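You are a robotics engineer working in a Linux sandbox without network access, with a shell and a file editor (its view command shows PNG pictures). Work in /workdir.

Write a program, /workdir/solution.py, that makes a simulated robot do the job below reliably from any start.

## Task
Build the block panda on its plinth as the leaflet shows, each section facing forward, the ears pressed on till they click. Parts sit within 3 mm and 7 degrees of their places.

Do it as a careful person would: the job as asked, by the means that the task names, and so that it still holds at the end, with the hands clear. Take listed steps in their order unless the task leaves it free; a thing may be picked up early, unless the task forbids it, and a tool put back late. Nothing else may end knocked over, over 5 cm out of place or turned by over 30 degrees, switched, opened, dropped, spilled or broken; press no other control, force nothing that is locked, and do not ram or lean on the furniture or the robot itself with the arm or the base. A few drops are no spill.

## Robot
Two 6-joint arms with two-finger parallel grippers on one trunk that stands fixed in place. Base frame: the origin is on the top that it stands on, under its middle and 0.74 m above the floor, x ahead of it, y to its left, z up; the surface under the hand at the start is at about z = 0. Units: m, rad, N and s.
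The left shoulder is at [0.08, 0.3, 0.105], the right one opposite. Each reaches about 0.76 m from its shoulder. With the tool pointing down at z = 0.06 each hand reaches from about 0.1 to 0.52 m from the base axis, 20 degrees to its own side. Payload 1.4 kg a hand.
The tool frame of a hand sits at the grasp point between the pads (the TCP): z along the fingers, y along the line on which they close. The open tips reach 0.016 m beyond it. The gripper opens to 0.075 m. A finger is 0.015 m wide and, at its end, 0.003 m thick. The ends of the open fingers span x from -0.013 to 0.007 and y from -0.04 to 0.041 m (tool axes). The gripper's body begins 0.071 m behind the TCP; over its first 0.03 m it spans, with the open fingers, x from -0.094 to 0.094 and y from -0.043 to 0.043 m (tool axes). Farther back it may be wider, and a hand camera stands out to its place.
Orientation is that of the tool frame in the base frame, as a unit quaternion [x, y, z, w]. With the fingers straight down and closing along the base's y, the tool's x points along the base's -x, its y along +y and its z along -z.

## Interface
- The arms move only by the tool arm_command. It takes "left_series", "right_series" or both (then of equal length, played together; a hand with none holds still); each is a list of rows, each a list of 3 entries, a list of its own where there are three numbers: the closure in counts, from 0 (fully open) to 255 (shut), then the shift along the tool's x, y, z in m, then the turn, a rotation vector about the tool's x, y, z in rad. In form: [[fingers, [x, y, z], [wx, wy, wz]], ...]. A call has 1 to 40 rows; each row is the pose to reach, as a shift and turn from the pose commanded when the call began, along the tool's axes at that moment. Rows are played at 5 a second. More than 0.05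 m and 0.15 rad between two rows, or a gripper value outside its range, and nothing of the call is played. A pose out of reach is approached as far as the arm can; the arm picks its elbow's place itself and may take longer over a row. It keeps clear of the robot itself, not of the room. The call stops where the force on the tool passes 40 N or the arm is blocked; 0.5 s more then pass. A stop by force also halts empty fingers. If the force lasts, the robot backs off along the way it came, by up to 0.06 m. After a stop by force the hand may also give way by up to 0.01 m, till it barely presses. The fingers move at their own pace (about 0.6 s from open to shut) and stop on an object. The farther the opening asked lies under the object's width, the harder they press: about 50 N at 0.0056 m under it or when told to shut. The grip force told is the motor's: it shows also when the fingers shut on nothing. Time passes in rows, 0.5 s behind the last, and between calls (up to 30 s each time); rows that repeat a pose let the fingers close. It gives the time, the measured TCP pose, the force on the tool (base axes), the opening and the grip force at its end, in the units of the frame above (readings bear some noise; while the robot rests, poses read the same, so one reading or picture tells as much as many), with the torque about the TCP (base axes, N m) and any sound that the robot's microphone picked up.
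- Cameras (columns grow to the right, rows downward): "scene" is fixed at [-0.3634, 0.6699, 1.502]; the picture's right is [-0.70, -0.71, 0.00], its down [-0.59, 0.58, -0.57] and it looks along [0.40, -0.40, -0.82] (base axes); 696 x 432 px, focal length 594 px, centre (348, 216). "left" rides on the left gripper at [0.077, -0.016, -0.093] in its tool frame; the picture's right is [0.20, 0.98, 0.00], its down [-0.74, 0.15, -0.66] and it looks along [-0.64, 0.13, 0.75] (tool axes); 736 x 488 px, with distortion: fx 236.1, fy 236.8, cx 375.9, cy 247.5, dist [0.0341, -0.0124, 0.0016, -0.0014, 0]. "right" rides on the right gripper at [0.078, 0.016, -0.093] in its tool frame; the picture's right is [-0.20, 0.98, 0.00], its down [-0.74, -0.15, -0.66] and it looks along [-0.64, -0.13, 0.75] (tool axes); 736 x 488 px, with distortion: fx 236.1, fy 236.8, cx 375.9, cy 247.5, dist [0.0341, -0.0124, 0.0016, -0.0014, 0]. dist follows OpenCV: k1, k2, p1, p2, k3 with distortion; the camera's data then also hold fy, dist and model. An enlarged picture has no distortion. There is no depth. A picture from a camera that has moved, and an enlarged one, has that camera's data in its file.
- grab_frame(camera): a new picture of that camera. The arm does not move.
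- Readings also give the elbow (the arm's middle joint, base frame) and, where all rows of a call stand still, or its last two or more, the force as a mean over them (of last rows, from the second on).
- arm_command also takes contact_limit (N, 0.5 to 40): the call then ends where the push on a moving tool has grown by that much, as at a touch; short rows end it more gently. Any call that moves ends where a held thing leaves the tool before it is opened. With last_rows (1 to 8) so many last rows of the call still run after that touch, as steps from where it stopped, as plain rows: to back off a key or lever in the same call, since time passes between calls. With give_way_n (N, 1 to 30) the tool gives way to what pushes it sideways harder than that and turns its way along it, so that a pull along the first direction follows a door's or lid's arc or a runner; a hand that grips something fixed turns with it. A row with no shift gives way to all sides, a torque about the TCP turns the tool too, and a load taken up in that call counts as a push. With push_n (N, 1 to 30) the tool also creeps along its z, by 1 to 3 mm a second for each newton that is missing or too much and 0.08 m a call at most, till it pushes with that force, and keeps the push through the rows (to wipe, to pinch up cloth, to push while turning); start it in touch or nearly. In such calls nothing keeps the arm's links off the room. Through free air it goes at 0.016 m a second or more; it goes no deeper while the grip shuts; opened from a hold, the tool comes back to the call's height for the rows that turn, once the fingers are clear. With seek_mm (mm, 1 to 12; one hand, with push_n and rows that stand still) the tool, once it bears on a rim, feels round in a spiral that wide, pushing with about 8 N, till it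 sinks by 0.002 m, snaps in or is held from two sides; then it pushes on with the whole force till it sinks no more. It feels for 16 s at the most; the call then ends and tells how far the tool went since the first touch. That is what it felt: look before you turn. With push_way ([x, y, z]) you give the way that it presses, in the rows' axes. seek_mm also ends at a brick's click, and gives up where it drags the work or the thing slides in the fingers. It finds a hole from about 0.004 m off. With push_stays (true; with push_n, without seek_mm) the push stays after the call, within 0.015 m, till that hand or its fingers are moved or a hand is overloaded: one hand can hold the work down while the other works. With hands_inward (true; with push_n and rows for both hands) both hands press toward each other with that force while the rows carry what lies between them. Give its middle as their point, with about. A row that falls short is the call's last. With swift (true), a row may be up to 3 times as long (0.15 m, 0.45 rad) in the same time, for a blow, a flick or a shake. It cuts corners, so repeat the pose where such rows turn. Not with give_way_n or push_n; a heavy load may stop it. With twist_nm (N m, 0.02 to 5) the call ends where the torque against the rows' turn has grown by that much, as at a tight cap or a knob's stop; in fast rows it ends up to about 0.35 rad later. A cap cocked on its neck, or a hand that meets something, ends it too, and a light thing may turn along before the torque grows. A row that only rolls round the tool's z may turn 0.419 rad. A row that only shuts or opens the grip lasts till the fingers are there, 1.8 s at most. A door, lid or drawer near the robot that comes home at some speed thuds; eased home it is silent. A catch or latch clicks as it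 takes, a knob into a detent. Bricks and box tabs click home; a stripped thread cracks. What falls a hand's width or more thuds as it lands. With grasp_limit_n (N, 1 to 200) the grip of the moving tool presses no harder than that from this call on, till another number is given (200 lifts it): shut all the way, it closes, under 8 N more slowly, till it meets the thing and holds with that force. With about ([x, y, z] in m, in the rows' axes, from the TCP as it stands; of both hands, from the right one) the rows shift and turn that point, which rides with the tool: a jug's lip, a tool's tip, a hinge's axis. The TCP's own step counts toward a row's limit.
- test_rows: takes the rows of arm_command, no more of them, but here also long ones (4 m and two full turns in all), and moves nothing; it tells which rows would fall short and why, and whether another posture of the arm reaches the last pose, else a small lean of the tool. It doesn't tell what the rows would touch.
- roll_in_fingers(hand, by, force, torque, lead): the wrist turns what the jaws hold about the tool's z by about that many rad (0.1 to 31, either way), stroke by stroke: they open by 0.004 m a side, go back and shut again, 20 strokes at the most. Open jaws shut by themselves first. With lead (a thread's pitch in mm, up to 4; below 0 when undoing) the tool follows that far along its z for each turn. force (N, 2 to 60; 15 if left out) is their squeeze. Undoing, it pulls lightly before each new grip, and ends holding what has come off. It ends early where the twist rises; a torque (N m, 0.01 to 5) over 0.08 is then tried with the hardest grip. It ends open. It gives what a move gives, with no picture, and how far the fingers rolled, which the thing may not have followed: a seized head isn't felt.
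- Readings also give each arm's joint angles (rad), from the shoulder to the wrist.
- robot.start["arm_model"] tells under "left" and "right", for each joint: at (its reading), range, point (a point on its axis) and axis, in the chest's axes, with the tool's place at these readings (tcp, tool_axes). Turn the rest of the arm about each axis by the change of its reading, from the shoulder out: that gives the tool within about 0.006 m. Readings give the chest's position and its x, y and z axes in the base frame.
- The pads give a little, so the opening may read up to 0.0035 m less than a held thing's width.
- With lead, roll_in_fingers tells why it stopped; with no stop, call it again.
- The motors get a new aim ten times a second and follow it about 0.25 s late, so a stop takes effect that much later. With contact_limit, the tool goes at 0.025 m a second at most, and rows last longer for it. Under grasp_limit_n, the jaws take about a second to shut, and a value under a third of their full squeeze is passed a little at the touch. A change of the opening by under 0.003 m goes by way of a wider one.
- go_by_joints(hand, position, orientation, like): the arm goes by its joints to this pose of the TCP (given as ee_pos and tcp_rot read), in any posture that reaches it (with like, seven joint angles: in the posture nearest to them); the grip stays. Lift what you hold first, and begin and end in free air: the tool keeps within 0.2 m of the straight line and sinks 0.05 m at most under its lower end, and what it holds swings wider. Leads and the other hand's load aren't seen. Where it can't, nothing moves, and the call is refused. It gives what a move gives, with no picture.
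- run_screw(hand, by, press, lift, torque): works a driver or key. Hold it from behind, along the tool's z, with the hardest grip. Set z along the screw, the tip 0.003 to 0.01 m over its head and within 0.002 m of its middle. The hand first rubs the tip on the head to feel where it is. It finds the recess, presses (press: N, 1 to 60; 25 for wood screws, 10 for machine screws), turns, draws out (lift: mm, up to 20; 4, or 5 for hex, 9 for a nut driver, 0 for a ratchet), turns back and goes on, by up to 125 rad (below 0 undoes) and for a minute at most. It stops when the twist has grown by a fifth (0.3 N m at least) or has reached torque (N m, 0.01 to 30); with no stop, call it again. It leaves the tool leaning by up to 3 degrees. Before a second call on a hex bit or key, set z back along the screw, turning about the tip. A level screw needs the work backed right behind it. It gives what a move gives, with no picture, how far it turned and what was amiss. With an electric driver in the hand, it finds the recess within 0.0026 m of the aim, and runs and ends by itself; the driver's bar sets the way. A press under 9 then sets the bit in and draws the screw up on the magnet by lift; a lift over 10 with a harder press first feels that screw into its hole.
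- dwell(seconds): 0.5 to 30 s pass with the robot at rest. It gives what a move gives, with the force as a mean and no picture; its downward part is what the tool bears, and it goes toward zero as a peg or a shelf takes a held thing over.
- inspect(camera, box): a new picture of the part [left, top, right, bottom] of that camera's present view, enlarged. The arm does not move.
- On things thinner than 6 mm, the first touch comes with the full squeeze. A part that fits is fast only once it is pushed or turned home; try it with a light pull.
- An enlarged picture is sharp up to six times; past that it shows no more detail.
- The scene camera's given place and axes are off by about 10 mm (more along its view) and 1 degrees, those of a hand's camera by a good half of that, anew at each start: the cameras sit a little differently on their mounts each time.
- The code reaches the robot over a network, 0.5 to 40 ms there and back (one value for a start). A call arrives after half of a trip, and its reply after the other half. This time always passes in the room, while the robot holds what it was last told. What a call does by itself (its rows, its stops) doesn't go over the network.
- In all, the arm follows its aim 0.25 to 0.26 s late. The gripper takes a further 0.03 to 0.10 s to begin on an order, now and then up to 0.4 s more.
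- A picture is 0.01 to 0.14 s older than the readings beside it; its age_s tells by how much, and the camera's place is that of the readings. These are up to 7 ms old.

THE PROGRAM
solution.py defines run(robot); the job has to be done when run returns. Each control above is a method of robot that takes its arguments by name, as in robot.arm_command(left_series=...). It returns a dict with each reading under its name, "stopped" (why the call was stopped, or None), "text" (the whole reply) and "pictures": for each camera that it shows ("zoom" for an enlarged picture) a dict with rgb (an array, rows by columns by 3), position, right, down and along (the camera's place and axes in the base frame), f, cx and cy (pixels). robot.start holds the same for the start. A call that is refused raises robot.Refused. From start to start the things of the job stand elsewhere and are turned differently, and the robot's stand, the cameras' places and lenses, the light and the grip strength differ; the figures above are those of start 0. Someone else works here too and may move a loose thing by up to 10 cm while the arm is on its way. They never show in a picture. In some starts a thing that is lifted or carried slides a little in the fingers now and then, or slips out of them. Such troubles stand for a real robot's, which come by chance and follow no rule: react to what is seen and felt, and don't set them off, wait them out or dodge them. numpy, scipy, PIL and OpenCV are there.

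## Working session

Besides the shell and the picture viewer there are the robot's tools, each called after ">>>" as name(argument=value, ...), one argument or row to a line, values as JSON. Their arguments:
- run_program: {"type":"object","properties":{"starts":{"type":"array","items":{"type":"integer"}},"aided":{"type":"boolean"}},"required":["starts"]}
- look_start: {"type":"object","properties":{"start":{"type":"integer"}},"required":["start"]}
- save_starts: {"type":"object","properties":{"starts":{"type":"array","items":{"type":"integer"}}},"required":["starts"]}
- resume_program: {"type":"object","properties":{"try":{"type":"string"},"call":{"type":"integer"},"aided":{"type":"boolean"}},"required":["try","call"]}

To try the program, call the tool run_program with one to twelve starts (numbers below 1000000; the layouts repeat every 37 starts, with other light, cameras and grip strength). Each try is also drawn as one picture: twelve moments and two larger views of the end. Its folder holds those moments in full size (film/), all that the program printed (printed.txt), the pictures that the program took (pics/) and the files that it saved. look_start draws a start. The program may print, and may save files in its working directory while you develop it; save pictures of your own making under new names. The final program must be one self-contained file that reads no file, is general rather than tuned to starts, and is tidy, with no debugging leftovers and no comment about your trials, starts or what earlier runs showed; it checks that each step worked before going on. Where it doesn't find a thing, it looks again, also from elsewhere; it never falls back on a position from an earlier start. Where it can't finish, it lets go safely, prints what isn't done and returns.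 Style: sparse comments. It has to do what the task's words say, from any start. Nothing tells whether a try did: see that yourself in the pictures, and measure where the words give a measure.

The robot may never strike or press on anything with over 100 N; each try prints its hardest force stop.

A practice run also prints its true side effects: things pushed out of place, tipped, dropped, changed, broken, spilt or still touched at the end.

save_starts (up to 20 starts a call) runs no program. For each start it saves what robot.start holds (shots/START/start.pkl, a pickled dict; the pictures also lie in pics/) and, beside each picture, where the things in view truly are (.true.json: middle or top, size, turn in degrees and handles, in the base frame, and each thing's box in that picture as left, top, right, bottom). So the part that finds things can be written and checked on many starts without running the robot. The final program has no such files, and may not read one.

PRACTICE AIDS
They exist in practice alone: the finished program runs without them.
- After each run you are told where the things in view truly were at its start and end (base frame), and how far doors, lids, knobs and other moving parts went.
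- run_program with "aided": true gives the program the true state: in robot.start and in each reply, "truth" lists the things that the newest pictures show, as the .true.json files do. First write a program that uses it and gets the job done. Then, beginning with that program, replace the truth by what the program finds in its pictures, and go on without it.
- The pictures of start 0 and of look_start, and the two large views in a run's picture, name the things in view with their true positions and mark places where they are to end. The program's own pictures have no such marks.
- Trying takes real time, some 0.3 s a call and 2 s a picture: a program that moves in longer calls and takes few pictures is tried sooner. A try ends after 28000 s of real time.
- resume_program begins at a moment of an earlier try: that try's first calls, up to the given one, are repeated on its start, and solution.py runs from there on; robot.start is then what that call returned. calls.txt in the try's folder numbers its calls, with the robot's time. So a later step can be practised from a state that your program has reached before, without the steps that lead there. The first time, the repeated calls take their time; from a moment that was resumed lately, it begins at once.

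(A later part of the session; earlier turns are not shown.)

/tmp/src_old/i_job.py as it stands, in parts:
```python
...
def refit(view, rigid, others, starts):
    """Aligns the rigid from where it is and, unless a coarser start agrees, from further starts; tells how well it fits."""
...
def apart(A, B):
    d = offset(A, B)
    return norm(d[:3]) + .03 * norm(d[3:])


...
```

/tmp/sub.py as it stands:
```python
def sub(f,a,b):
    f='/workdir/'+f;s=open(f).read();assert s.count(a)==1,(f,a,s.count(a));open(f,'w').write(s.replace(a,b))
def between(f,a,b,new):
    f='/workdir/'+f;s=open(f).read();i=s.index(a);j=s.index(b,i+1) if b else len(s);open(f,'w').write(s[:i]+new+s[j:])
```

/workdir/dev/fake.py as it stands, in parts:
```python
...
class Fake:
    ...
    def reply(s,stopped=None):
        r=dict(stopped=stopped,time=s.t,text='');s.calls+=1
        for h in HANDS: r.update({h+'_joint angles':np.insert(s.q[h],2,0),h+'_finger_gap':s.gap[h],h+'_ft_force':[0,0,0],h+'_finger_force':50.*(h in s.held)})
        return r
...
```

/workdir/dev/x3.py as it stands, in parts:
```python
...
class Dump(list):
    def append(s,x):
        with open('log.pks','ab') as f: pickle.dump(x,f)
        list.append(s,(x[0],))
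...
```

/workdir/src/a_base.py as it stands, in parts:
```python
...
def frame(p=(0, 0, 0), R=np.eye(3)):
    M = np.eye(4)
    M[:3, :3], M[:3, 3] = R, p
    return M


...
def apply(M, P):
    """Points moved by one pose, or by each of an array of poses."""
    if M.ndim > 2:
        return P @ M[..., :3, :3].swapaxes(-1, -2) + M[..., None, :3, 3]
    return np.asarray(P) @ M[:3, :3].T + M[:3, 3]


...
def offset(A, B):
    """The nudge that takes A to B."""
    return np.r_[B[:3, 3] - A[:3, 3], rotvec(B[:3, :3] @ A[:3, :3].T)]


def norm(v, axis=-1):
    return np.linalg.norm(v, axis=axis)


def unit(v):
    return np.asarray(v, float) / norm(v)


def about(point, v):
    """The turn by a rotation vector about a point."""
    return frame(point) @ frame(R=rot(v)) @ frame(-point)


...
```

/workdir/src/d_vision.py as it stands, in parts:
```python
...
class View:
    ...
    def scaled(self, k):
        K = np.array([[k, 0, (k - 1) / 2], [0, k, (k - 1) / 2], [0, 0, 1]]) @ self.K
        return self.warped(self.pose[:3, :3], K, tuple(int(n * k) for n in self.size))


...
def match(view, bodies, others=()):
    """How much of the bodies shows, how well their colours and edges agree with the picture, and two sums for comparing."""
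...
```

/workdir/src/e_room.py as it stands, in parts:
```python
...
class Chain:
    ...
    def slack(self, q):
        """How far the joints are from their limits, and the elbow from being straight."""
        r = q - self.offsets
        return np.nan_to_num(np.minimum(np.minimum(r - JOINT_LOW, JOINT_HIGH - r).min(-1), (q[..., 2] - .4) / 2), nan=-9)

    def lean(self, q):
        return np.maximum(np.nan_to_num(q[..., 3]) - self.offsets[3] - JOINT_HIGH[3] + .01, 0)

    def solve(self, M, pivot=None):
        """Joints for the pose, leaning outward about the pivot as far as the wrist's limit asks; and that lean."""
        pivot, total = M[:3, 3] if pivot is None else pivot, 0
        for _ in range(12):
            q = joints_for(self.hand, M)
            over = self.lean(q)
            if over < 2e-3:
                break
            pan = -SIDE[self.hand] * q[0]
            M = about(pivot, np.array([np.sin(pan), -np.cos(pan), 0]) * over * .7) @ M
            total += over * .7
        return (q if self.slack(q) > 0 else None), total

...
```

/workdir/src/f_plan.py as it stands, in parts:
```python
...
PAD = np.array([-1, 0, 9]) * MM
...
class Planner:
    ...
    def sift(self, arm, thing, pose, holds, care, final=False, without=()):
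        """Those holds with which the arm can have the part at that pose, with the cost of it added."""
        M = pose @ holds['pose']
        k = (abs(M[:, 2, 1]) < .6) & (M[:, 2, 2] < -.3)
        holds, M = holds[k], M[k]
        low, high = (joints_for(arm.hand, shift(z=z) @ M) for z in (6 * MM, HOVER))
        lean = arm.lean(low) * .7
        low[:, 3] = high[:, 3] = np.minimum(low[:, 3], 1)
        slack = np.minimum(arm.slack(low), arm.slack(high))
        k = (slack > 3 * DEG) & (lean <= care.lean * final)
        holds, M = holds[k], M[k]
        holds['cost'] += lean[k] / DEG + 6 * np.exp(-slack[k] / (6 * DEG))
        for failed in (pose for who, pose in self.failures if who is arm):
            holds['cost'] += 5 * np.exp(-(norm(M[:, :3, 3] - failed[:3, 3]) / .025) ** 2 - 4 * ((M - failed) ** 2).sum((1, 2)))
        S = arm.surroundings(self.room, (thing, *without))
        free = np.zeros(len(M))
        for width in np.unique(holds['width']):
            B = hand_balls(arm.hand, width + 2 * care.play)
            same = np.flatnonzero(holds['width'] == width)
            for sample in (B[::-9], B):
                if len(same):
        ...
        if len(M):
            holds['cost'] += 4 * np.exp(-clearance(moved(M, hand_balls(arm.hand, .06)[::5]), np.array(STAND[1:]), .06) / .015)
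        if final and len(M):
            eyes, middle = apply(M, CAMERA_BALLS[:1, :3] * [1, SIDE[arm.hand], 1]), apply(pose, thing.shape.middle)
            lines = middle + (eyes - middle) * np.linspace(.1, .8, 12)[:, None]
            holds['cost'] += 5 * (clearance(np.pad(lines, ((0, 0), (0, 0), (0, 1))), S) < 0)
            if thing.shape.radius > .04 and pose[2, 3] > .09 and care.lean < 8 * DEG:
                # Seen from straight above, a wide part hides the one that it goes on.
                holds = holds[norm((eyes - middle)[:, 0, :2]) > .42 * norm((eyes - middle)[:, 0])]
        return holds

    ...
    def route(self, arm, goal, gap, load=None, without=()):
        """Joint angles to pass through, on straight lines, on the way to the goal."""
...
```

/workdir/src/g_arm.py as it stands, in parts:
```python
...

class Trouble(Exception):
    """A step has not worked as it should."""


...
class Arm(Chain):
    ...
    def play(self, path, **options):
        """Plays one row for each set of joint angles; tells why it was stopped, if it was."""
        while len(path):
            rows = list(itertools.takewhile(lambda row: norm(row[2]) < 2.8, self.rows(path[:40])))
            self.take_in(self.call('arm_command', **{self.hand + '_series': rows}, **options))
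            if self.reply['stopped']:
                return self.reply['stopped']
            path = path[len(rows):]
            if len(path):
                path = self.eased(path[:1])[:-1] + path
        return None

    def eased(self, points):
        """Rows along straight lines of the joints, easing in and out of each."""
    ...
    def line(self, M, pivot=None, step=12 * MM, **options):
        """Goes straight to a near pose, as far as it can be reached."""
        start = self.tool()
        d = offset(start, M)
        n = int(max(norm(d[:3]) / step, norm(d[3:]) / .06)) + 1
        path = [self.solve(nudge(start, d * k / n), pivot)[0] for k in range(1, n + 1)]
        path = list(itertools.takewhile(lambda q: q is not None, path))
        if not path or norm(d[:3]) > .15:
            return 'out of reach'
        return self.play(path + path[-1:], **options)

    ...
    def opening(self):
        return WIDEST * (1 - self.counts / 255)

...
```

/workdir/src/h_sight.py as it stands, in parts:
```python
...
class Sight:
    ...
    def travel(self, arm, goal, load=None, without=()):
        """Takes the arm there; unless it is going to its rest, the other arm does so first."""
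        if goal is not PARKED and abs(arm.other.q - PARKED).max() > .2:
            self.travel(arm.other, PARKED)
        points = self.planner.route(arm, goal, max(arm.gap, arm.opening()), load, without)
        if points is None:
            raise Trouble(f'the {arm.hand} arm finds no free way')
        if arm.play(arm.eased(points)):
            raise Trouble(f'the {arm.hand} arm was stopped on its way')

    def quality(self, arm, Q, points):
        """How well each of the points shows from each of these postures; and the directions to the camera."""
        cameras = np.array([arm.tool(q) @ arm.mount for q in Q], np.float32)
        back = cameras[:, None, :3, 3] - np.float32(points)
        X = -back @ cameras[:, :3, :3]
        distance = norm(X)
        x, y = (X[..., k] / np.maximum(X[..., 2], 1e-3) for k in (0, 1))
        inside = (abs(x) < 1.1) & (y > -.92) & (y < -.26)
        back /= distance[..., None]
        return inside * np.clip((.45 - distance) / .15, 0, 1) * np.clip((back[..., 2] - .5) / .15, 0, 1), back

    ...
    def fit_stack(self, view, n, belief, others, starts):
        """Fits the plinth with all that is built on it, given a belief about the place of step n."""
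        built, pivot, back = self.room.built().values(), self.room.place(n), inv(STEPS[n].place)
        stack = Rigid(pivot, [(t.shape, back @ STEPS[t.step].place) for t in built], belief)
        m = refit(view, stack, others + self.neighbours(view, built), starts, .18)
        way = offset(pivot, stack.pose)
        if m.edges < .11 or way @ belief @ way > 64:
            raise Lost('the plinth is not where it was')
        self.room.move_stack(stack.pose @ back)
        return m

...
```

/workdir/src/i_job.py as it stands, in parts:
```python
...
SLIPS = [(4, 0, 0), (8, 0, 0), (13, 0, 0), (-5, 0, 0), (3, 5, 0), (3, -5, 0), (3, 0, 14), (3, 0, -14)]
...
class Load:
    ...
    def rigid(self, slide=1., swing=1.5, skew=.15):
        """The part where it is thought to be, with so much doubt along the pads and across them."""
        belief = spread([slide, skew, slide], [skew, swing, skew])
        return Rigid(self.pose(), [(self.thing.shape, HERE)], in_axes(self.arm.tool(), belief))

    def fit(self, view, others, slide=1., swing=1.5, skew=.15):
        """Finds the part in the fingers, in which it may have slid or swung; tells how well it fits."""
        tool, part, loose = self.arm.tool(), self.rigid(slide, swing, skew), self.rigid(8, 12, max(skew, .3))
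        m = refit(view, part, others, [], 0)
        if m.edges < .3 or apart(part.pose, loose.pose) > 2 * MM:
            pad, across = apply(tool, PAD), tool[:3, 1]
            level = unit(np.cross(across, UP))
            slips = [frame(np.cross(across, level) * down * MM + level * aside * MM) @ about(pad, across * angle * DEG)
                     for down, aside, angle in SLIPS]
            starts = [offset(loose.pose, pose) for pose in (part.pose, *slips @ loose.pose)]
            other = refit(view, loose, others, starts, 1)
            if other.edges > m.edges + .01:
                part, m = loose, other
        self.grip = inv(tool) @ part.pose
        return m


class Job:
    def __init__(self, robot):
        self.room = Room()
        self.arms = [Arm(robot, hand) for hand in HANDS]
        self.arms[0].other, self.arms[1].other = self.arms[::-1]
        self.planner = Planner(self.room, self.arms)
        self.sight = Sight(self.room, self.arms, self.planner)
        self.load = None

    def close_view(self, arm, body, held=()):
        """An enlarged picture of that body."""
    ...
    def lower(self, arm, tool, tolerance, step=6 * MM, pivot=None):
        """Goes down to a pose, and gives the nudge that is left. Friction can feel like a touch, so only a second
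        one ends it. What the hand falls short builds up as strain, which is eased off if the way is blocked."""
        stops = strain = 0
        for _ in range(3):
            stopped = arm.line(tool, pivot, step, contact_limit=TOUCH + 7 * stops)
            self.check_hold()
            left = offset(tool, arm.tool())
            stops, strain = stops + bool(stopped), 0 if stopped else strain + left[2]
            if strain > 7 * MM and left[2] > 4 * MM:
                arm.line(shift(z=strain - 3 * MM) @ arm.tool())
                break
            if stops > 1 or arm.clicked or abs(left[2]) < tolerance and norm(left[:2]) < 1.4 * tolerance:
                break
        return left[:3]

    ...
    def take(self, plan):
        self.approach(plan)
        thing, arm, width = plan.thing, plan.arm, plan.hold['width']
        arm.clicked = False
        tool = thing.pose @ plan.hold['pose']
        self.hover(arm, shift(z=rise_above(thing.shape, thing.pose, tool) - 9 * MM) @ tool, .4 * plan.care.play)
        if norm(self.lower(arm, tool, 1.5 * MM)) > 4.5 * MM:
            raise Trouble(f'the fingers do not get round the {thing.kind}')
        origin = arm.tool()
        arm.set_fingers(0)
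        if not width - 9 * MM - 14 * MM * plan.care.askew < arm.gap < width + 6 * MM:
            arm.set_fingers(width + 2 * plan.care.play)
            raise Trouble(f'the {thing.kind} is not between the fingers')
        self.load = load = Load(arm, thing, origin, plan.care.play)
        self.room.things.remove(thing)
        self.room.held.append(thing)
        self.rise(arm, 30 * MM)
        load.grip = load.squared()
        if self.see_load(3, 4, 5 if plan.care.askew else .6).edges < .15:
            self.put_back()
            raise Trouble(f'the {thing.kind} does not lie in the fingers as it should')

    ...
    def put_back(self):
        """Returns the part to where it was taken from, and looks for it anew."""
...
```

```bash
cd /workdir; python - <<'E'
exec(open('/workdir/dev/sub.py').read())
between('src/i_job.py','    def fit(self, view, others','\n\nclass Job','''    def fit(self, view, others, slide=1., swing=1.5, skew=.15):
        """Finds the part in the fingers, in which it may have slid or swung; tells how well it fits."""
        tool, part, loose = self.arm.tool(), self.rigid(slide, swing, skew), self.rigid(8, 12, max(skew, .3))
        m = refit(view, part, others, [], 0)
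        options = [(self.pose(), 0), (part.pose, 250)]
        if m.edges < .3 or apart(part.pose, loose.pose) > 2 * MM:
            pad, across = apply(tool, PAD), tool[:3, 1]
            level = unit(np.cross(across, UP))
            slips = [frame(np.cross(across, level) * down * MM + level * aside * MM) @ about(pad, across * angle * DEG)
                     for down, aside, angle in SLIPS]
            refit(view, loose, others, [offset(loose.pose, pose) for pose in (part.pose, *slips @ loose.pose)], 1)
            options.append((loose.pose, 700))
        # A change of the grip has to explain the picture clearly better.
        pose = min(options, key=lambda o: match(view, [(self.thing.shape, o[0])], others).misfit + o[1])[0]
        self.grip = inv(tool) @ pose
        return match(view.scaled(.5), [(self.thing.shape, pose)], others)
''')
sub('src/i_job.py','.edges < .15:\n            self.put_back()','.edges < .1:\n            self.put_back()')
sub('src/h_sight.py','if m.edges < .11 or way','if m.edges < .07 or way')
sub('src/e_room.py','''    def lean(self, q):
        return np.maximum(np.nan_to_num(q[..., 3]) - self.offsets[3] - JOINT_HIGH[3] + .01, 0)
''','''    def reserve(self, q):
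        """How much further the wrist may bend; the command has to lead the soft joint by some degrees."""
        return JOINT_HIGH[3] - 3 * DEG - np.nan_to_num(q[..., 3]) + self.offsets[3]
''')
sub('src/e_room.py','''            over = self.lean(q)
''','''            over = -self.reserve(q)
''')
sub('src/f_plan.py','''        lean = arm.lean(low) * .7
''','''        reserve = arm.reserve(low)
''')
sub('src/f_plan.py','''        k = (slack > 3 * DEG) & (lean <= care.lean * final)
        holds, M = holds[k], M[k]
        holds['cost'] += lean[k] / DEG + 6 * np.exp(-slack[k] / (6 * DEG))
''','''        k = (slack > 3 * DEG) & (-.7 * reserve <= care.lean * final)
        holds, M = holds[k], M[k]
        holds['cost'] += 2 * np.exp(-reserve[k] / (6 * DEG)) + 6 * np.exp(-slack[k] / (6 * DEG))
''')
sub('src/f_plan.py','> .42 * norm(','> (.42 + care.lean) * norm(')
sub('src/g_arm.py','''            if self.reply['stopped']:
                return self.reply['stopped']
''','''            if self.reply['stopped'] or OUT_OF_REACH in self.reply['text']:
                return self.reply['stopped'] or OUT_OF_REACH
''')
sub('src/g_arm.py',"            return 'out of reach'\n","            return OUT_OF_REACH\n")
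sub('src/g_arm.py','''class Trouble(Exception):''','''OUT_OF_REACH = 'out of reach'


class Trouble(Exception):''')
between('src/h_sight.py','        points = self.planner.route(arm, goal','    def quality','''        for _ in range(3):
            points = self.planner.route(arm, goal, max(arm.gap, arm.opening()), load, without)
            if points is None:
                raise Trouble(f'the {arm.hand} arm finds no free way')
            if arm.play(arm.eased(points)) not in (None, OUT_OF_REACH):
                break
            if apart(arm.tool(), arm.tool(goal)) < 18 * MM:
                return
        raise Trouble(f'the {arm.hand} arm was stopped on its way')

''')
E
grep -n "lean(" src/*.py dev/t12.py dev/fake.py; cat dev/fake.py; cat dev/t12.py; grep -h "reach" runs/021_start6/printed.txt | head -3
```

```text
"""A kinematic stand-in robot, only to shake out the program's logic offline."""
exec(open('/workdir/dev/t12.py').read().split("if __name__")[0].replace("exec(open('/workdir/dev/env.py').read());",""))
RGB={WHITE:(215,208,190),BLACK:(52,53,49),RED:(175,55,45),YELLOW:(200,150,30),GREY:(130,126,118),BROWN:(122,88,60),MAT:(72,100,72),WOOD:(178,155,118),OTHER:(190,190,185)}
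def box_shape(lo,hi,col):
    s=Shape();ring=np.array([[lo[0],lo[1]],[hi[0],lo[1]],[hi[0],hi[1]],[lo[0],hi[1]]]);s.boxes.append([lo,hi]);s.add(np.c_[ring,[hi[2]]*4],col,0,(9,9,0))
    for k in range(4): s.add(upright_quad(ring[k],ring[(k+1)%4],lo[2],hi[2]),col,2+k,(9,9,0))
    return s.finish()
del Chain.may_reach
class Fake:
    def test_rows(s,**k): return dict(text="")
    class Refused(Exception): pass
    def __init__(s,st,seed=0):
        s.rng=rng=np.random.default_rng(seed);s.room=room_of(st);s.start=d=pickle.load(open(f'/workdir/shots/{st}/start.pkl','rb'));s.t=0;s.calls=0
        s.q={h:np.delete(d[h+'_joint angles'],2) for h in HANDS};s.off={h:rng.normal(size=6)*2*DEG for h in HANDS};s.gap=dict.fromkeys(HANDS,.075);s.held={}
        s.mount={h:nudge(inv(links(h,s.q[h])[-1])@pic_view(d['pictures'][h]).pose,rng.normal(size=6)*[.003,.003,.003,.008,.008,.008]) for h in HANDS}
        s.K=pic_view(d['pictures']['left']).K;s.leaf=[(box_shape((0,y,z),(.005,y+.042,z+.03),WHITE),s.room.leaflet@turn(1,LEAFLET_LEAN)) for y in np.arange(-.21,.2,.042) for z in np.arange(0,.29,.03)];s.hook=None;s.worst=1
    def tool(s,h): return links(h,s.q[h]+s.off[h])[-1]
    def draw(s,h,K,R=np.eye(3)):
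        v=View(np.zeros((488,736,3),np.float32),K,s.tool(h)@s.mount[h]@frame(R=R));px=np.moveaxis(np.indices((488,736))[::-1],0,-1)
        g=v.on_level(px,.009);im=np.empty((488,736,3),np.float32);im[:]=RGB[WOOD];im[(abs(apply(inv(s.room.mat),g))[...,:2]<MAT_SIZE[:2]/2).all(2)]=RGB[MAT];im[(g[...,0]<-.08)|(g[...,0]>.74)]=RGB[OTHER]
        im[v.cover([solid(s.room.leaflet@turn(1,LEAFLET_LEAN),(0,-.21,0),(.004,.21,.3))])]=RGB[WHITE]
        d=Drawing(v,[t.body() for t in s.room.things]+[(f,s.tool(h)@M) for f,M in fingers(s.gap[h])],True,2)
        tab=np.float32([np.array(RGB[c])*(1 if k==0 or k==26 else .55+.37*((k*7)%11)/11) for c,k in zip(d.colour,d.kind)])[d.group][d.face]
        a=cv2.resize(np.float32(d.face>0),(736,488),interpolation=cv2.INTER_AREA)[...,None];tab[d.face==0]=0
        im=im*(1-a)+cv2.resize(tab,(736,488),interpolation=cv2.INTER_AREA);im=smooth(im,.7)+s.rng.standard_normal(im.shape,np.float32)*2
        s.calls+=1
        return dict(rgb=np.clip(im,0,255).astype(np.uint8),f=K[0,0],cx=K[0,2],cy=K[1,2])
    def grab_frame(s,camera): K=s.K.copy();K[1,1]=K[0,0];return dict(pictures={camera:s.draw(camera,K)})
    def inspect(s,camera,box):
        k=736/(box[2]-box[0]);K=np.array([[s.K[0,0]*k,0,(s.K[0,2]-box[0])*k],[0,s.K[0,0]*k,(s.K[1,2]-box[1])*k],[0,0,1]]);return dict(pictures={'zoom':s.draw(camera,K)})
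    def reply(s,stopped=None):
        r=dict(stopped=stopped,time=s.t,text='');s.calls+=1
        for h in HANDS: r.update({h+'_joint angles':np.insert(s.q[h],2,0),h+'_finger_gap':s.gap[h],h+'_ft_force':[0,0,0],h+'_finger_force':50.*(h in s.held)})
        return r
    def dwell(s,seconds): s.t+=seconds;return s.reply()
    def arm_command(s,left_series=None,right_series=None,**o):
        h,rows=('left',left_series) if left_series else ('right',right_series);A=links(h,s.q[h])[-1];last=HERE;assert 0<len(rows)<=40
        if s.hook: s.hook(s)
        for c,p,w in rows:
            M=frame(p,rot(w));d=offset(last,M);last=M;s.t+=.2
            if norm(d[:3])>.05 or norm(d[3:])>.15: raise s.Refused(str(d))
            q=joints_for(h,A@M)
            if np.isfinite(q).all(): s.q[h]=np.clip(q,JOINT_LOW,JOINT_HIGH)
            want=.075*(1-c/255);T=s.tool(h)
            if h in s.held:
                t,G=s.held[h];t.pose=T@G
                if 'contact_limit' in o:
                    B=moved(t.pose,balls(skin(t.shape.lo+[.008,.008,0],t.shape.hi-[.008,.008,0],.008),0));S=np.array([x for u in s.room.things if u is not t for x in solids(u.shape,u.pose)[:len(u.shape.boxes)]]+mat_solids(s.room.mat)+STAND[:1]);e=clearance(B,S)-.0005*0
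                    if e<-.0005:
                        s.q[h]=joints_for(h,shift(z=-e-.0005)@T)-s.off[h];t.pose=s.tool(h)@G;r=s.reply('contact');r.update({'heard':'snap'} if t.kind=='ear' else {});return r
                if want>s.gap[h]: 
                    del s.held[h];t.pose=frame(t.middle())@turn(2,heading(t.pose))@frame(-t.shape.middle) if t.upright() else t.pose
            if h not in s.held:
                if want<s.gap[h]-.001:
                    for t in s.room.things:
                        a,b=spans(t.shape,(inv(t.pose)@T)[None],PAD[None]);a,b=a[0,0],b[0,0]
                        if -s.gap[h]/2-.002<a<b<s.gap[h]/2+.002 and b-a>want:
                            t.pose=frame(-T[:3,1]*(a+b)/2)@t.pose;s.held[h]=t,inv(T)@t.pose;want=b-a
                s.gap[h]=want
            B=moved(T,hand_balls(h,s.gap[h]));e=clearance(B,s.room.obstacles([t for t,_ in s.held.values()]))
            if e<-.003 and e<s.worst-.002: s.worst=e;print('  FAKE touch %.1f'%(e/MM),h,T[:3,3].round(3))
        s.t+=.5
        return s.reply()
exec(open('/workdir/dev/env.py').read());exec(open('/workdir/dev/lay.py').read())
def room_of(st):
    L=layout(st);room=Room();room.floor[:]=1
    room.things=[Thing(*true_pose(t)) for t in L if t['name'] in NAMES]
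    best=None
    for x in (.345,.295):
        for y in np.arange(-.145,.31,.05):
            room.mat=shift(x,y);e=sum(abs(apply(t.pose,t.shape.corners)[:,2].min()-room.level(t.middle()))>.004 for t in room.things)+abs(y-room.things[0].pose[1,3])*3+abs(x+.02-room.things[0].pose[0,3])*3
            if best is None or e<best[0]: best=(e,x,y)
    room.plinth=room.things[0];room.plinth.step=0;room.mat=shift(*best[1:]);room.leaflet=shift(best[1]+.19,best[2])
    if st in (2,9): room.leaflet=shift(.535,{2:-.025,9:-.07}[st])
    for t in room.things: t.pose[2,3]+=(room.level(t.middle()) if t.step is None else .009)-apply(t.pose,t.shape.corners)[:,2].min()
    return room
Chain.may_reach=lambda s,q: s.clear(q,.06,np.array(STAND[1:]))>0
if __name__=='__main__':
  rng=np.random.default_rng(int(sys.argv[1]))
  for st in map(int,sys.argv[2:] or range(20)):
    room=room_of(st);arms=[Chain(h) for h in HANDS];P=Planner(room,arms);pl=room.things[0];out=[];t0=time.time()
    for a,b in zip(arms,arms[::-1]): a.other=b;a.offsets=rng.normal(size=6)*2*DEG*(sys.argv[1]!='0')
    for n,s in enumerate(STEPS[1:],1):
        goal=pl.pose@s.place;res='';c=[t for t in room.things if t.kind==s.kind and t.step is None]
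        if not c: room.things.append(Thing(s.kind,goal));room.things[-1].step=n;out.append('none');continue
        for _ in range(5):
            m=p=P.next_move(c,[goal]+[goal@HALF_TURN]*(s.kind in SYMMETRIC))
            if not m: t=c[0];res+='FAIL'+str(t.middle().round(2));break
            t=p.thing;final=p.final;a=p.arm;res+='*'*CARES.index(p.care)+('' if t in c else '('+t.kind+')')+a.hand[0]
            tool=t.pose@p.hold['pose'];q=a.solve(shift(z=rise_above(t.shape,t.pose,tool))@tool)[0]
            r=P.route(a,q,p.hold['width']+2*p.care.play);res+='!' if r is None else str(len(r))
            a.q=a.solve(shift(z=.02)@tool)[0]
            q=a.solve(frame(apply(frame(R=goal[:3,:3]),s.aside)*final+[0,0,HOVER])@p.goal@p.hold['pose'])[0]
            r=None if q is None else P.route(a,q,p.hold['width'],moved(inv(p.hold['pose']),part_balls(t.shape)),[t]);res+='!' if r is None else str(len(r))
            t.pose=p.goal;tool=t.pose@p.hold['pose'];a.q=a.solve(shift(z=rise_above(t.shape,t.pose,tool))@tool)[0]
            r=P.route(a,PARKED,p.hold['width']+2*p.care.play);res+='!' if r is None else '';a.q=PARKED
            if final: break
        t.pose=goal;t.step=n;out.append(res)
    print('%2d'%st,' '.join(out),round(time.time()-t0,1),flush=True)
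```

```bash
cd /workdir; ls; wc -l src/*.py; cat solution.py; ls dev; ls runs | tail -20
```

```text
dev
m.png
pics
runs
shots
solution.py
src
start0
   106 src/a_base.py
   165 src/b_parts.py
    61 src/c_arm.py
   409 src/d_vision.py
   236 src/e_room.py
   339 src/f_plan.py
   202 src/g_arm.py
   465 src/h_sight.py
   414 src/i_job.py
  2397 total
LAST=15;RESUME=None;exec(open('/workdir/dev/env.py').read());exec(open('/workdir/dev/x3.py').read())
__pycache__
c1.py
c2.py
c3.py
c4.py
c5.py
c6.py
cam14.pkl
cam15.pkl
cam16.pkl
cam3.pkl
cam5.pkl
cam6.pkl
env.py
f1.py
fake.py
gmm.py
k1.py
k2.py
k3.py
k4.py
kin.py
labels.py
launch.py
lay.py
lib.py
model.txt
o1.txt
o2.txt
px.npy
show.py
sub.py
t.sh
t1.py
t10.py
t11.py
t12.py
t13.py
t14.py
t15.py
t16.py
t17.py
t18.py
t19.py
t2.py
t3.py
t4.py
t5.py
t6.py
t7.py
t8.py
t9.py
top.py
v1.py
v2.py
v3.py
v4.py
v5.py
x1.py
x2.py
x3.py
x4.py
016_start0
016_start1
017_start11
017_start2
017_start8
017_start9
018_start11
019_start0
019_start11
020_start13
020_start5
020_start8
020_start9
021_start10
021_start14
021_start15
021_start17
021_start3
021_start6
fake
```

```bash
cd /workdir; cat src/i_job.py
```

```text
# ---------------------------------------------------------------- building

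TOUCH = 12
MOST_MOVES = 18
FAULTS = (Trouble, ValueError, cv2.error)
OVER_PEGS = PEG_HEIGHT + 4.5 * MM
# Where to aim on each try at the pegs: toward the camera, and across that.
AIMS = np.array([[0, 0], [0, 0], [1.6, 0], [-1.6, 0], [0, 1.4], [0, -1.4]]) * MM
# How a part may have moved in the fingers: down and aside in mm, and its swing in degrees.
SLIPS = [(4, 0, 0), (8, 0, 0), (13, 0, 0), (-5, 0, 0), (3, 5, 0), (3, -5, 0), (3, 0, 14), (3, 0, -14)]


def in_axes(M, belief):
    """A belief given in the axes of M, in the base's axes."""
    R = np.kron(np.eye(2), M[:3, :3])
    return R @ belief @ R.T


def misplaced(n, pose, goal):
    """How far the underside of step n's part is from its place: to the side, and above it at the pegs."""
    shape, base, D = SHAPES[STEPS[n].kind], STEPS[STEPS[n].base], inv(goal) @ pose
    feet = corners(shape.lo, shape.hi)[::2] * [.7, .7, 1]
    pegs = apply(inv(STEPS[n].place) @ base.place, SHAPES[base.kind].pegs)
    pegs = pegs[(abs(pegs - shape.middle) < (shape.hi - shape.lo) / 2)[:, :2].all(1)]
    return norm((apply(D, feet) - feet)[:, :2]).max(), apply(D, pegs)[:, 2].max()


class Load:
    """A part between the fingers; grip is its pose in the tool's frame, origin the tool's pose when it was taken."""

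    def __init__(self, arm, thing, origin, play):
        self.arm, self.thing, self.origin, self.play = arm, thing, origin, play
        self.grip, self.width = inv(origin) @ thing.pose, arm.gap

    def pose(self):
        return self.arm.tool() @ self.grip

    def tool_for(self, pose):
        return pose @ inv(self.grip)

    def balls(self):
        return moved(self.grip, part_balls(self.thing.shape))

    def squared(self):
        """The grip with the part's faces flat against the pads."""
        across = HERE[:3, 1]
        grip = about(PAD, swing(nearest_axis(self.grip, across), across)) @ self.grip
        return shift(y=-np.mean(spans(self.thing.shape, inv(grip)[None], PAD[None]))) @ grip

    def gone(self):
        return self.arm.gap < min(self.width - 10 * MM, 12 * MM)

    def rigid(self, slide=1., swing=1.5, skew=.15):
        """The part where it is thought to be, with so much doubt along the pads and across them."""
        belief = spread([slide, skew, slide], [skew, swing, skew])
        return Rigid(self.pose(), [(self.thing.shape, HERE)], in_axes(self.arm.tool(), belief))

    def fit(self, view, others, slide=1., swing=1.5, skew=.15):
        """Finds the part in the fingers, in which it may have slid or swung; tells how well it fits."""
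        tool, part, loose = self.arm.tool(), self.rigid(slide, swing, skew), self.rigid(8, 12, max(skew, .3))
        m = refit(view, part, others, [], 0)
        options = [(self.pose(), 0), (part.pose, 250)]
        if m.edges < .3 or apart(part.pose, loose.pose) > 2 * MM:
            pad, across = apply(tool, PAD), tool[:3, 1]
            level = unit(np.cross(across, UP))
            slips = [frame(np.cross(across, level) * down * MM + level * aside * MM) @ about(pad, across * angle * DEG)
                     for down, aside, angle in SLIPS]
            refit(view, loose, others, [offset(loose.pose, pose) for pose in (part.pose, *slips @ loose.pose)], 1)
            options.append((loose.pose, 700))
        # A change of the grip has to explain the picture clearly better.
        pose = min(options, key=lambda o: match(view, [(self.thing.shape, o[0])], others).misfit + o[1])[0]
        self.grip = inv(tool) @ pose
        return match(view.scaled(.5), [(self.thing.shape, pose)], others)


class Job:
    def __init__(self, robot):
        self.room = Room()
        self.arms = [Arm(robot, hand) for hand in HANDS]
        self.arms[0].other, self.arms[1].other = self.arms[::-1]
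        self.planner = Planner(self.room, self.arms)
        self.sight = Sight(self.room, self.arms, self.planner)
        self.load = None

    def close_view(self, arm, body, held=()):
        """An enlarged picture of that body."""
        points = apply(body[1], body[0].corners)
        middle = (points.min(0) + points.max(0)) / 2
        view = arm.hide_hand(arm.shoot((points[:, None] + .012 * AROUND).reshape(-1, 3)), held)
        return view.facing(middle, 1.1 * norm(points - middle).max() + .012, PIXEL)

    def check_hold(self):
        if self.load and self.load.gone():
            raise Trouble(f'the {self.load.thing.kind} has slipped out of the fingers')

    def hover(self, arm, tool, tolerance, tries=3, pivot=None):
        """Goes to a near pose in free air, and makes up for what the soft joints fall short."""
        for _ in range(tries):
            stopped = arm.line(tool, pivot, contact_limit=20)
            self.check_hold()
            left = offset(arm.tool(), tool)
            if stopped and norm(left[:3]) > 6 * MM:
                raise Trouble(f'the {arm.hand} hand was stopped')
            if stopped or norm(left[:2]) < tolerance:
                break

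    def lower(self, arm, tool, tolerance, step=6 * MM, pivot=None):
        """Goes down to a pose, and gives the nudge that is left. Friction can feel like a touch, so only a second
        one ends it. What the hand falls short builds up as strain, which is eased off if the way is blocked."""
        stops = strain = 0
        for _ in range(3):
            stopped = arm.line(tool, pivot, step, contact_limit=TOUCH + 7 * stops)
            self.check_hold()
            left = offset(tool, arm.tool())
            stops, strain = stops + bool(stopped), 0 if stopped else strain + left[2]
            if strain > 7 * MM and left[2] > 4 * MM:
                arm.line(shift(z=strain - 3 * MM) @ arm.tool())
                break
            if stops > 1 or arm.clicked or abs(left[2]) < tolerance and norm(left[:2]) < 1.4 * tolerance:
                break
        return left[:3]

    def rise(self, arm, height):
        goal = shift(z=height) @ arm.tool()
        for limit in ({}, {'contact_limit': 20}, {'contact_limit': 20}):
            stopped = arm.line(goal, **limit)
            self.check_hold()
            if stopped or goal[2, 3] - arm.tool()[2, 3] < 3 * MM + height / 8:
                break

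    def see_load(self, *doubt):
        """Looks how the part lies in the fingers."""
        body = self.load.thing.shape, self.load.pose()
        view = self.close_view(self.load.arm, body, [body])
        return self.load.fit(view, self.sight.neighbours(view), *doubt)

    def locate(self, arm, thing):
        """Finds a loose part as this hand sees it from close by."""
        view = self.close_view(arm, thing.body())
        others = self.sight.neighbours(view, [thing])
        rigid = Rigid(thing.pose, [(thing.shape, HERE)], spread([6, 6, 4], [2, 2, 6]))
        m = refit(view, rigid, others, level_starts(6 * MM))
        if m.edges < .18 or m.colour < .6:
            self.sight.forget(thing)
            raise Moved(f'the {thing.kind} is not where it was')
        thing.pose = rigid.pose

    def approach(self, plan):
        """Brings the open hand over the part, and makes sure that all lies as it did."""
        thing, arm = plan.thing, plan.arm
        tool = thing.pose @ plan.hold['pose']
        arm.open_to(plan.hold['width'] + 2 * plan.care.play)
        self.sight.travel(arm, arm.solve(shift(z=rise_above(thing.shape, thing.pose, tool)) @ tool)[0])
        before = {t: t.pose for t in self.room.things}
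        self.sight.scan(arm)
        if thing in self.room.things:
            self.locate(arm, thing)
        if set(before) != set(self.room.things) or any(apart(t.pose, pose) > 12 * MM for t, pose in before.items()):
            raise Moved('a part has been moved')

    def take(self, plan):
        self.approach(plan)
        thing, arm, width = plan.thing, plan.arm, plan.hold['width']
        arm.clicked = False
        tool = thing.pose @ plan.hold['pose']
        self.hover(arm, shift(z=rise_above(thing.shape, thing.pose, tool) - 9 * MM) @ tool, .4 * plan.care.play)
        if norm(self.lower(arm, tool, 1.5 * MM)) > 4.5 * MM:
            raise Trouble(f'the fingers do not get round the {thing.kind}')
        origin = arm.tool()
        arm.set_fingers(0)
        if not width - 9 * MM - 14 * MM * plan.care.askew < arm.gap < width + 6 * MM:
            arm.set_fingers(width + 2 * plan.care.play)
            raise Trouble(f'the {thing.kind} is not between the fingers')
        self.load = load = Load(arm, thing, origin, plan.care.play)
        self.room.things.remove(thing)
        self.room.held.append(thing)
        self.rise(arm, 30 * MM)
        load.grip = load.squared()
        if self.see_load(3, 4, 5 if plan.care.askew else .6).edges < .1:
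            self.put_back()
            raise Trouble(f'the {thing.kind} does not lie in the fingers as it should')

    def carry(self, pose):
        """Takes the part to that pose in free air."""
        load = self.load
        q = load.arm.solve(load.tool_for(pose))[0]
        if q is None:
            raise Trouble(f'the {load.arm.hand} arm does not reach with the {load.thing.kind}')
        self.sight.travel(load.arm, q, load.balls())
        self.check_hold()

    def can_set(self, pose):
        """Whether the part, as it now lies in the fingers, can be set down at that pose."""
        arm = self.load.arm
        q, lean = arm.solve(self.load.tool_for(pose))
        return q is not None and lean < 9 * DEG and arm.clear(q, arm.gap + 3 * MM, arm.surroundings(self.room)) > -1.5 * MM

    def check_reach(self, pose):
        if not self.can_set(pose):
            raise Trouble(f'the {self.load.thing.kind} has slid too far in the fingers')

    def see_stack(self, arm, thing, n, first=False):
        """Fits the part and the stack in one picture; gives the part's pose and its place as this hand sees them."""
        room, load = self.room, self.load
        part = load.rigid() if load else Rigid(thing.pose, [(thing.shape, HERE)], spread(2, 2))
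        view = arm.hide_hand(arm.enlarge(arm.size * [.5, 0], .74), part.placed())
        belief = spread(3, 1) if first else spread(1.2, .3)
        self.sight.fit_stack(view, n, belief, part.placed(), level_starts(*[4 * MM, 9 * MM][:1 + first]))
        built, loose = room.built(), self.sight.neighbours(view, room.built().values())
        others = [t.body() for t in built.values()] + loose
        m = load.fit(view, others) if load else refit(view, part, others, level_starts(4 * MM))
        part = load.rigid() if load else part
        if m.seen > .5 and m.edges < .08:
            raise Trouble(f'the {thing.kind} is not where it should be')
        base = built.pop(STEPS[n].base)
        own = Rigid(base.pose, [(base.shape, HERE)], spread([.4, .4, .2], [.1, .1, .4]))
        align(view, [own, part], [t.body() for t in built.values()] + loose, FINE)
        if load:
            load.grip = inv(arm.tool()) @ part.pose
        return part.pose, own.pose @ inv(STEPS[base.step].place) @ STEPS[n].place

    def line_up(self, n, goal, aim):
        """Brings the part over its pegs; gives the place that it is over."""
        arm, thing = self.load.arm, self.load.thing
        toward = unit((arm.camera()[:3, 3] - goal[:3, 3]) * [1, 1, 0])
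        aside = frame(aim[0] * toward + aim[1] * np.cross(UP, toward))
        for _ in range(4):
            self.check_reach(goal)
            over = aside @ goal @ shift(z=OVER_PEGS)
            self.hover(arm, self.load.tool_for(over), 1 * MM, 2, over[:3, 3])
            pose, goal = self.see_stack(arm, thing, n)
            if misplaced(n, pose, aside @ goal)[0] < 1.4 * MM:
                break
        return aside @ goal

    def press_home(self, arm):
        """Presses down, harder step by step, till a click is heard; then eases off."""
        depth = 0
        while not arm.clicked and depth < 15 * MM:
            arm.line(shift(z=-4 * MM) @ arm.tool())
            depth += 4 * MM
        if depth:
            arm.line(shift(z=.8 * depth) @ arm.tool())

    def seat(self, n):
        """Lowers the part onto its pegs; an ear must click."""
        load = self.load
        arm, thing, clicks = load.arm, load.thing, load.thing.kind == 'ear'
        goal = self.see_stack(arm, thing, n, True)[1]
        for aim in AIMS:
            goal, arm.clicked = self.line_up(n, goal, aim), False
            self.lower(arm, load.tool_for(goal @ shift(z=-3 * MM)), 7 * MM, 3 * MM, goal[:3, 3])
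            if clicks and arm.clicked:
                return
            pose, goal = self.see_stack(arm, thing, n)
            aside, height = misplaced(n, pose, goal)
            if aside < 4 * MM and height < (6 if clicks else 5) * MM:
                if clicks:
                    self.press_home(arm)
                if arm.clicked or not clicks:
                    return
            self.rise(arm, max(OVER_PEGS - height, 6 * MM))
        raise Trouble(f'the {thing.kind} does not go onto its pegs')

    def put_on(self, goal, n):
        load, room = self.load, self.room
        arm, thing = load.arm, load.thing
        if abs(heading(inv(room.place(n)) @ goal)) > 1.5:
            load.grip = load.grip @ HALF_TURN
        self.carry(room.place(n) @ frame(STEPS[n].aside + [0, 0, HOVER]))
        try:
            self.seat(n)
        except Trouble:
            if not (thing.kind == 'ear' and arm.clicked):
                raise
        if thing.kind == 'ear':
            thing.step = n
        self.let_go(room.place(n))
        if thing.step is None:
            self.check_seat(arm, thing, n)

    def check_seat(self, arm, thing, n):
        """Enters the part as built if it sits in its place with the fingers off."""
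        self.room.things.remove(thing)
        try:
            thing.pose, goal = self.see_stack(arm, thing, n)
        finally:
            self.room.things.append(thing)
        if max(misplaced(n, thing.pose, goal)) > 4.5 * MM or norm(offset(thing.pose, goal)[3:]) > 6 * DEG:
            raise Trouble(f'the {thing.kind} does not sit in its place')
        thing.step, thing.pose = n, self.room.place(n)

    def let_go(self, pose):
        load, self.load = self.load, None
        arm, thing, S = load.arm, load.thing, self.room.obstacles()
        gaps = arm.gap + spaced(2 * load.play + 1.5 * MM, 5 * MM, 2 * MM)
        thing.pose = pose
        self.room.held.remove(thing)
        self.room.things.append(thing)
        arm.set_fingers(next((gap for gap in gaps if arm.clear(arm.q, gap, S) > 0), gaps[-1]))
        self.rise(arm, rise_above(thing.shape, pose, arm.tool()))

    def put_down(self, goal=None):
        """Stands the part on the table: at the goal if that can be done, else wherever it can."""
        load = self.load
        arm, thing = load.arm, load.thing
        if goal is None or not self.can_set(goal):
            thing.pose, takes = load.pose(), {arm: holds_of([inv(load.squared())], load.width + 2 * MM)}
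            plans = (self.planner.set_aside(thing, care, takes, None, way)
                     for way in (HERE, face_down(load.origin @ load.grip)) for care in CARES[::3])
            goal = next((plan.goal for plan in plans if plan), None)
        if goal is None:
            return self.put_back()
        self.carry(shift(z=HOVER) @ goal)
        self.see_load()
        self.check_reach(goal)
        self.hover(arm, load.tool_for(shift(z=12 * MM) @ goal), 2 * MM)
        if self.lower(arm, load.tool_for(shift(z=-4 * MM) @ goal), 7 * MM, 3 * MM)[2] > 13 * MM:
            self.sight.suspect(goal[:3, 3])
            raise Trouble(f'something is in the way of the {thing.kind}')
        self.let_go(settled(thing.shape, load.pose()))
        self.locate(arm, thing)

    def put_back(self):
        """Returns the part to where it was taken from, and looks for it anew."""
        load = self.load
        if apart(load.arm.tool(), load.origin) > .05:
            self.carry(shift(z=HOVER) @ load.origin @ load.grip)
        self.lower(load.arm, load.origin, 3 * MM, 3 * MM)
        self.let_go(load.pose())
        self.sight.forget(load.thing)

    def advance(self, n):
        """Makes one move toward that step of the leaflet."""
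        kind = STEPS[n].kind
        if not self.room.loose(kind) and not self.sight.search(lambda: self.room.loose(kind)):
            raise Trouble(f'the {kind} is not to be found')
        goal = self.room.place(n)
        plan = self.planner.next_move(self.room.loose(kind), [goal] + [goal @ HALF_TURN] * (kind in SYMMETRIC))
        if plan is None:
            self.sight.second_look(min(self.room.loose(kind), key=lambda t: t.looks))
            raise Trouble(f'there is no way to take the {kind}')
        at = plan.thing.pose
        try:
            self.take(plan)
            at = plan.goal
            if plan.final and self.can_set(plan.goal):
                self.put_on(plan.goal, n)
            else:
                self.put_down(None if plan.final else plan.goal)
        except Trouble:
            self.planner.failures.append((plan.arm, at @ plan.hold['pose']))
            raise

    def recover(self, trouble):
        """Gets the hand free and empty, and finds out how things lie now."""
        load = self.load
        if load:
            load.arm.play([load.arm.q] * 4)
        if load and load.gone():
            self.load = None
            self.room.held.remove(load.thing)
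        for arm in self.arms:
            if arm.clear(arm.q, arm.gap, self.room.obstacles(), self.load and self.load.balls()) < 10 * MM:
                self.rise(arm, 30 * MM)
        if self.load:
            self.put_down()
        elif load:
            self.sight.find_fallen(load.thing.kind, load.pose()[:3, 3])
        if not isinstance(trouble, Moved):
            self.sight.find_stack()
        self.sight.search(lambda: not self.sight.missing(), 10)

    def build(self):
        self.sight.survey()
        trouble, moves = None, collections.Counter()
        while (n := len(self.room.built())) < len(STEPS):
            moves[n] += 1
            if moves[n] > MOST_MOVES:
                raise trouble or Trouble(f'the {STEPS[n].kind} could not be put on')
            try:
                if trouble:
                    self.recover(trouble)
                trouble = None
                self.advance(n)
            except FAULTS as new:
                trouble = new
                print(f'Step {n}: {trouble}.')

    def withdraw(self):
        """Leaves both hands empty and out of the way."""
        for attempt in (self.put_down, self.put_back):
            with contextlib.suppress(*FAULTS):
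                if self.load:
                    attempt()
        with contextlib.suppress(*FAULTS):
            if self.load:
                self.lower(self.load.arm, shift(z=-.14) @ self.load.arm.tool(), 5 * MM)
                self.let_go(self.load.pose())
        for arm in self.arms:
            with contextlib.suppress(*FAULTS):
                if abs(arm.q - PARKED).max() > .2:
                    self.sight.travel(arm, PARKED)


def run(robot):
    job = Job(robot)
    try:
        job.build()
        print('The panda is built.')
    except FAULTS as trouble:
        left = [step.kind for n, step in enumerate(STEPS) if n and n not in job.room.built()]
        print(f'Not done, because {trouble}. Not put on: {", ".join(left)}.')
    job.withdraw()
```

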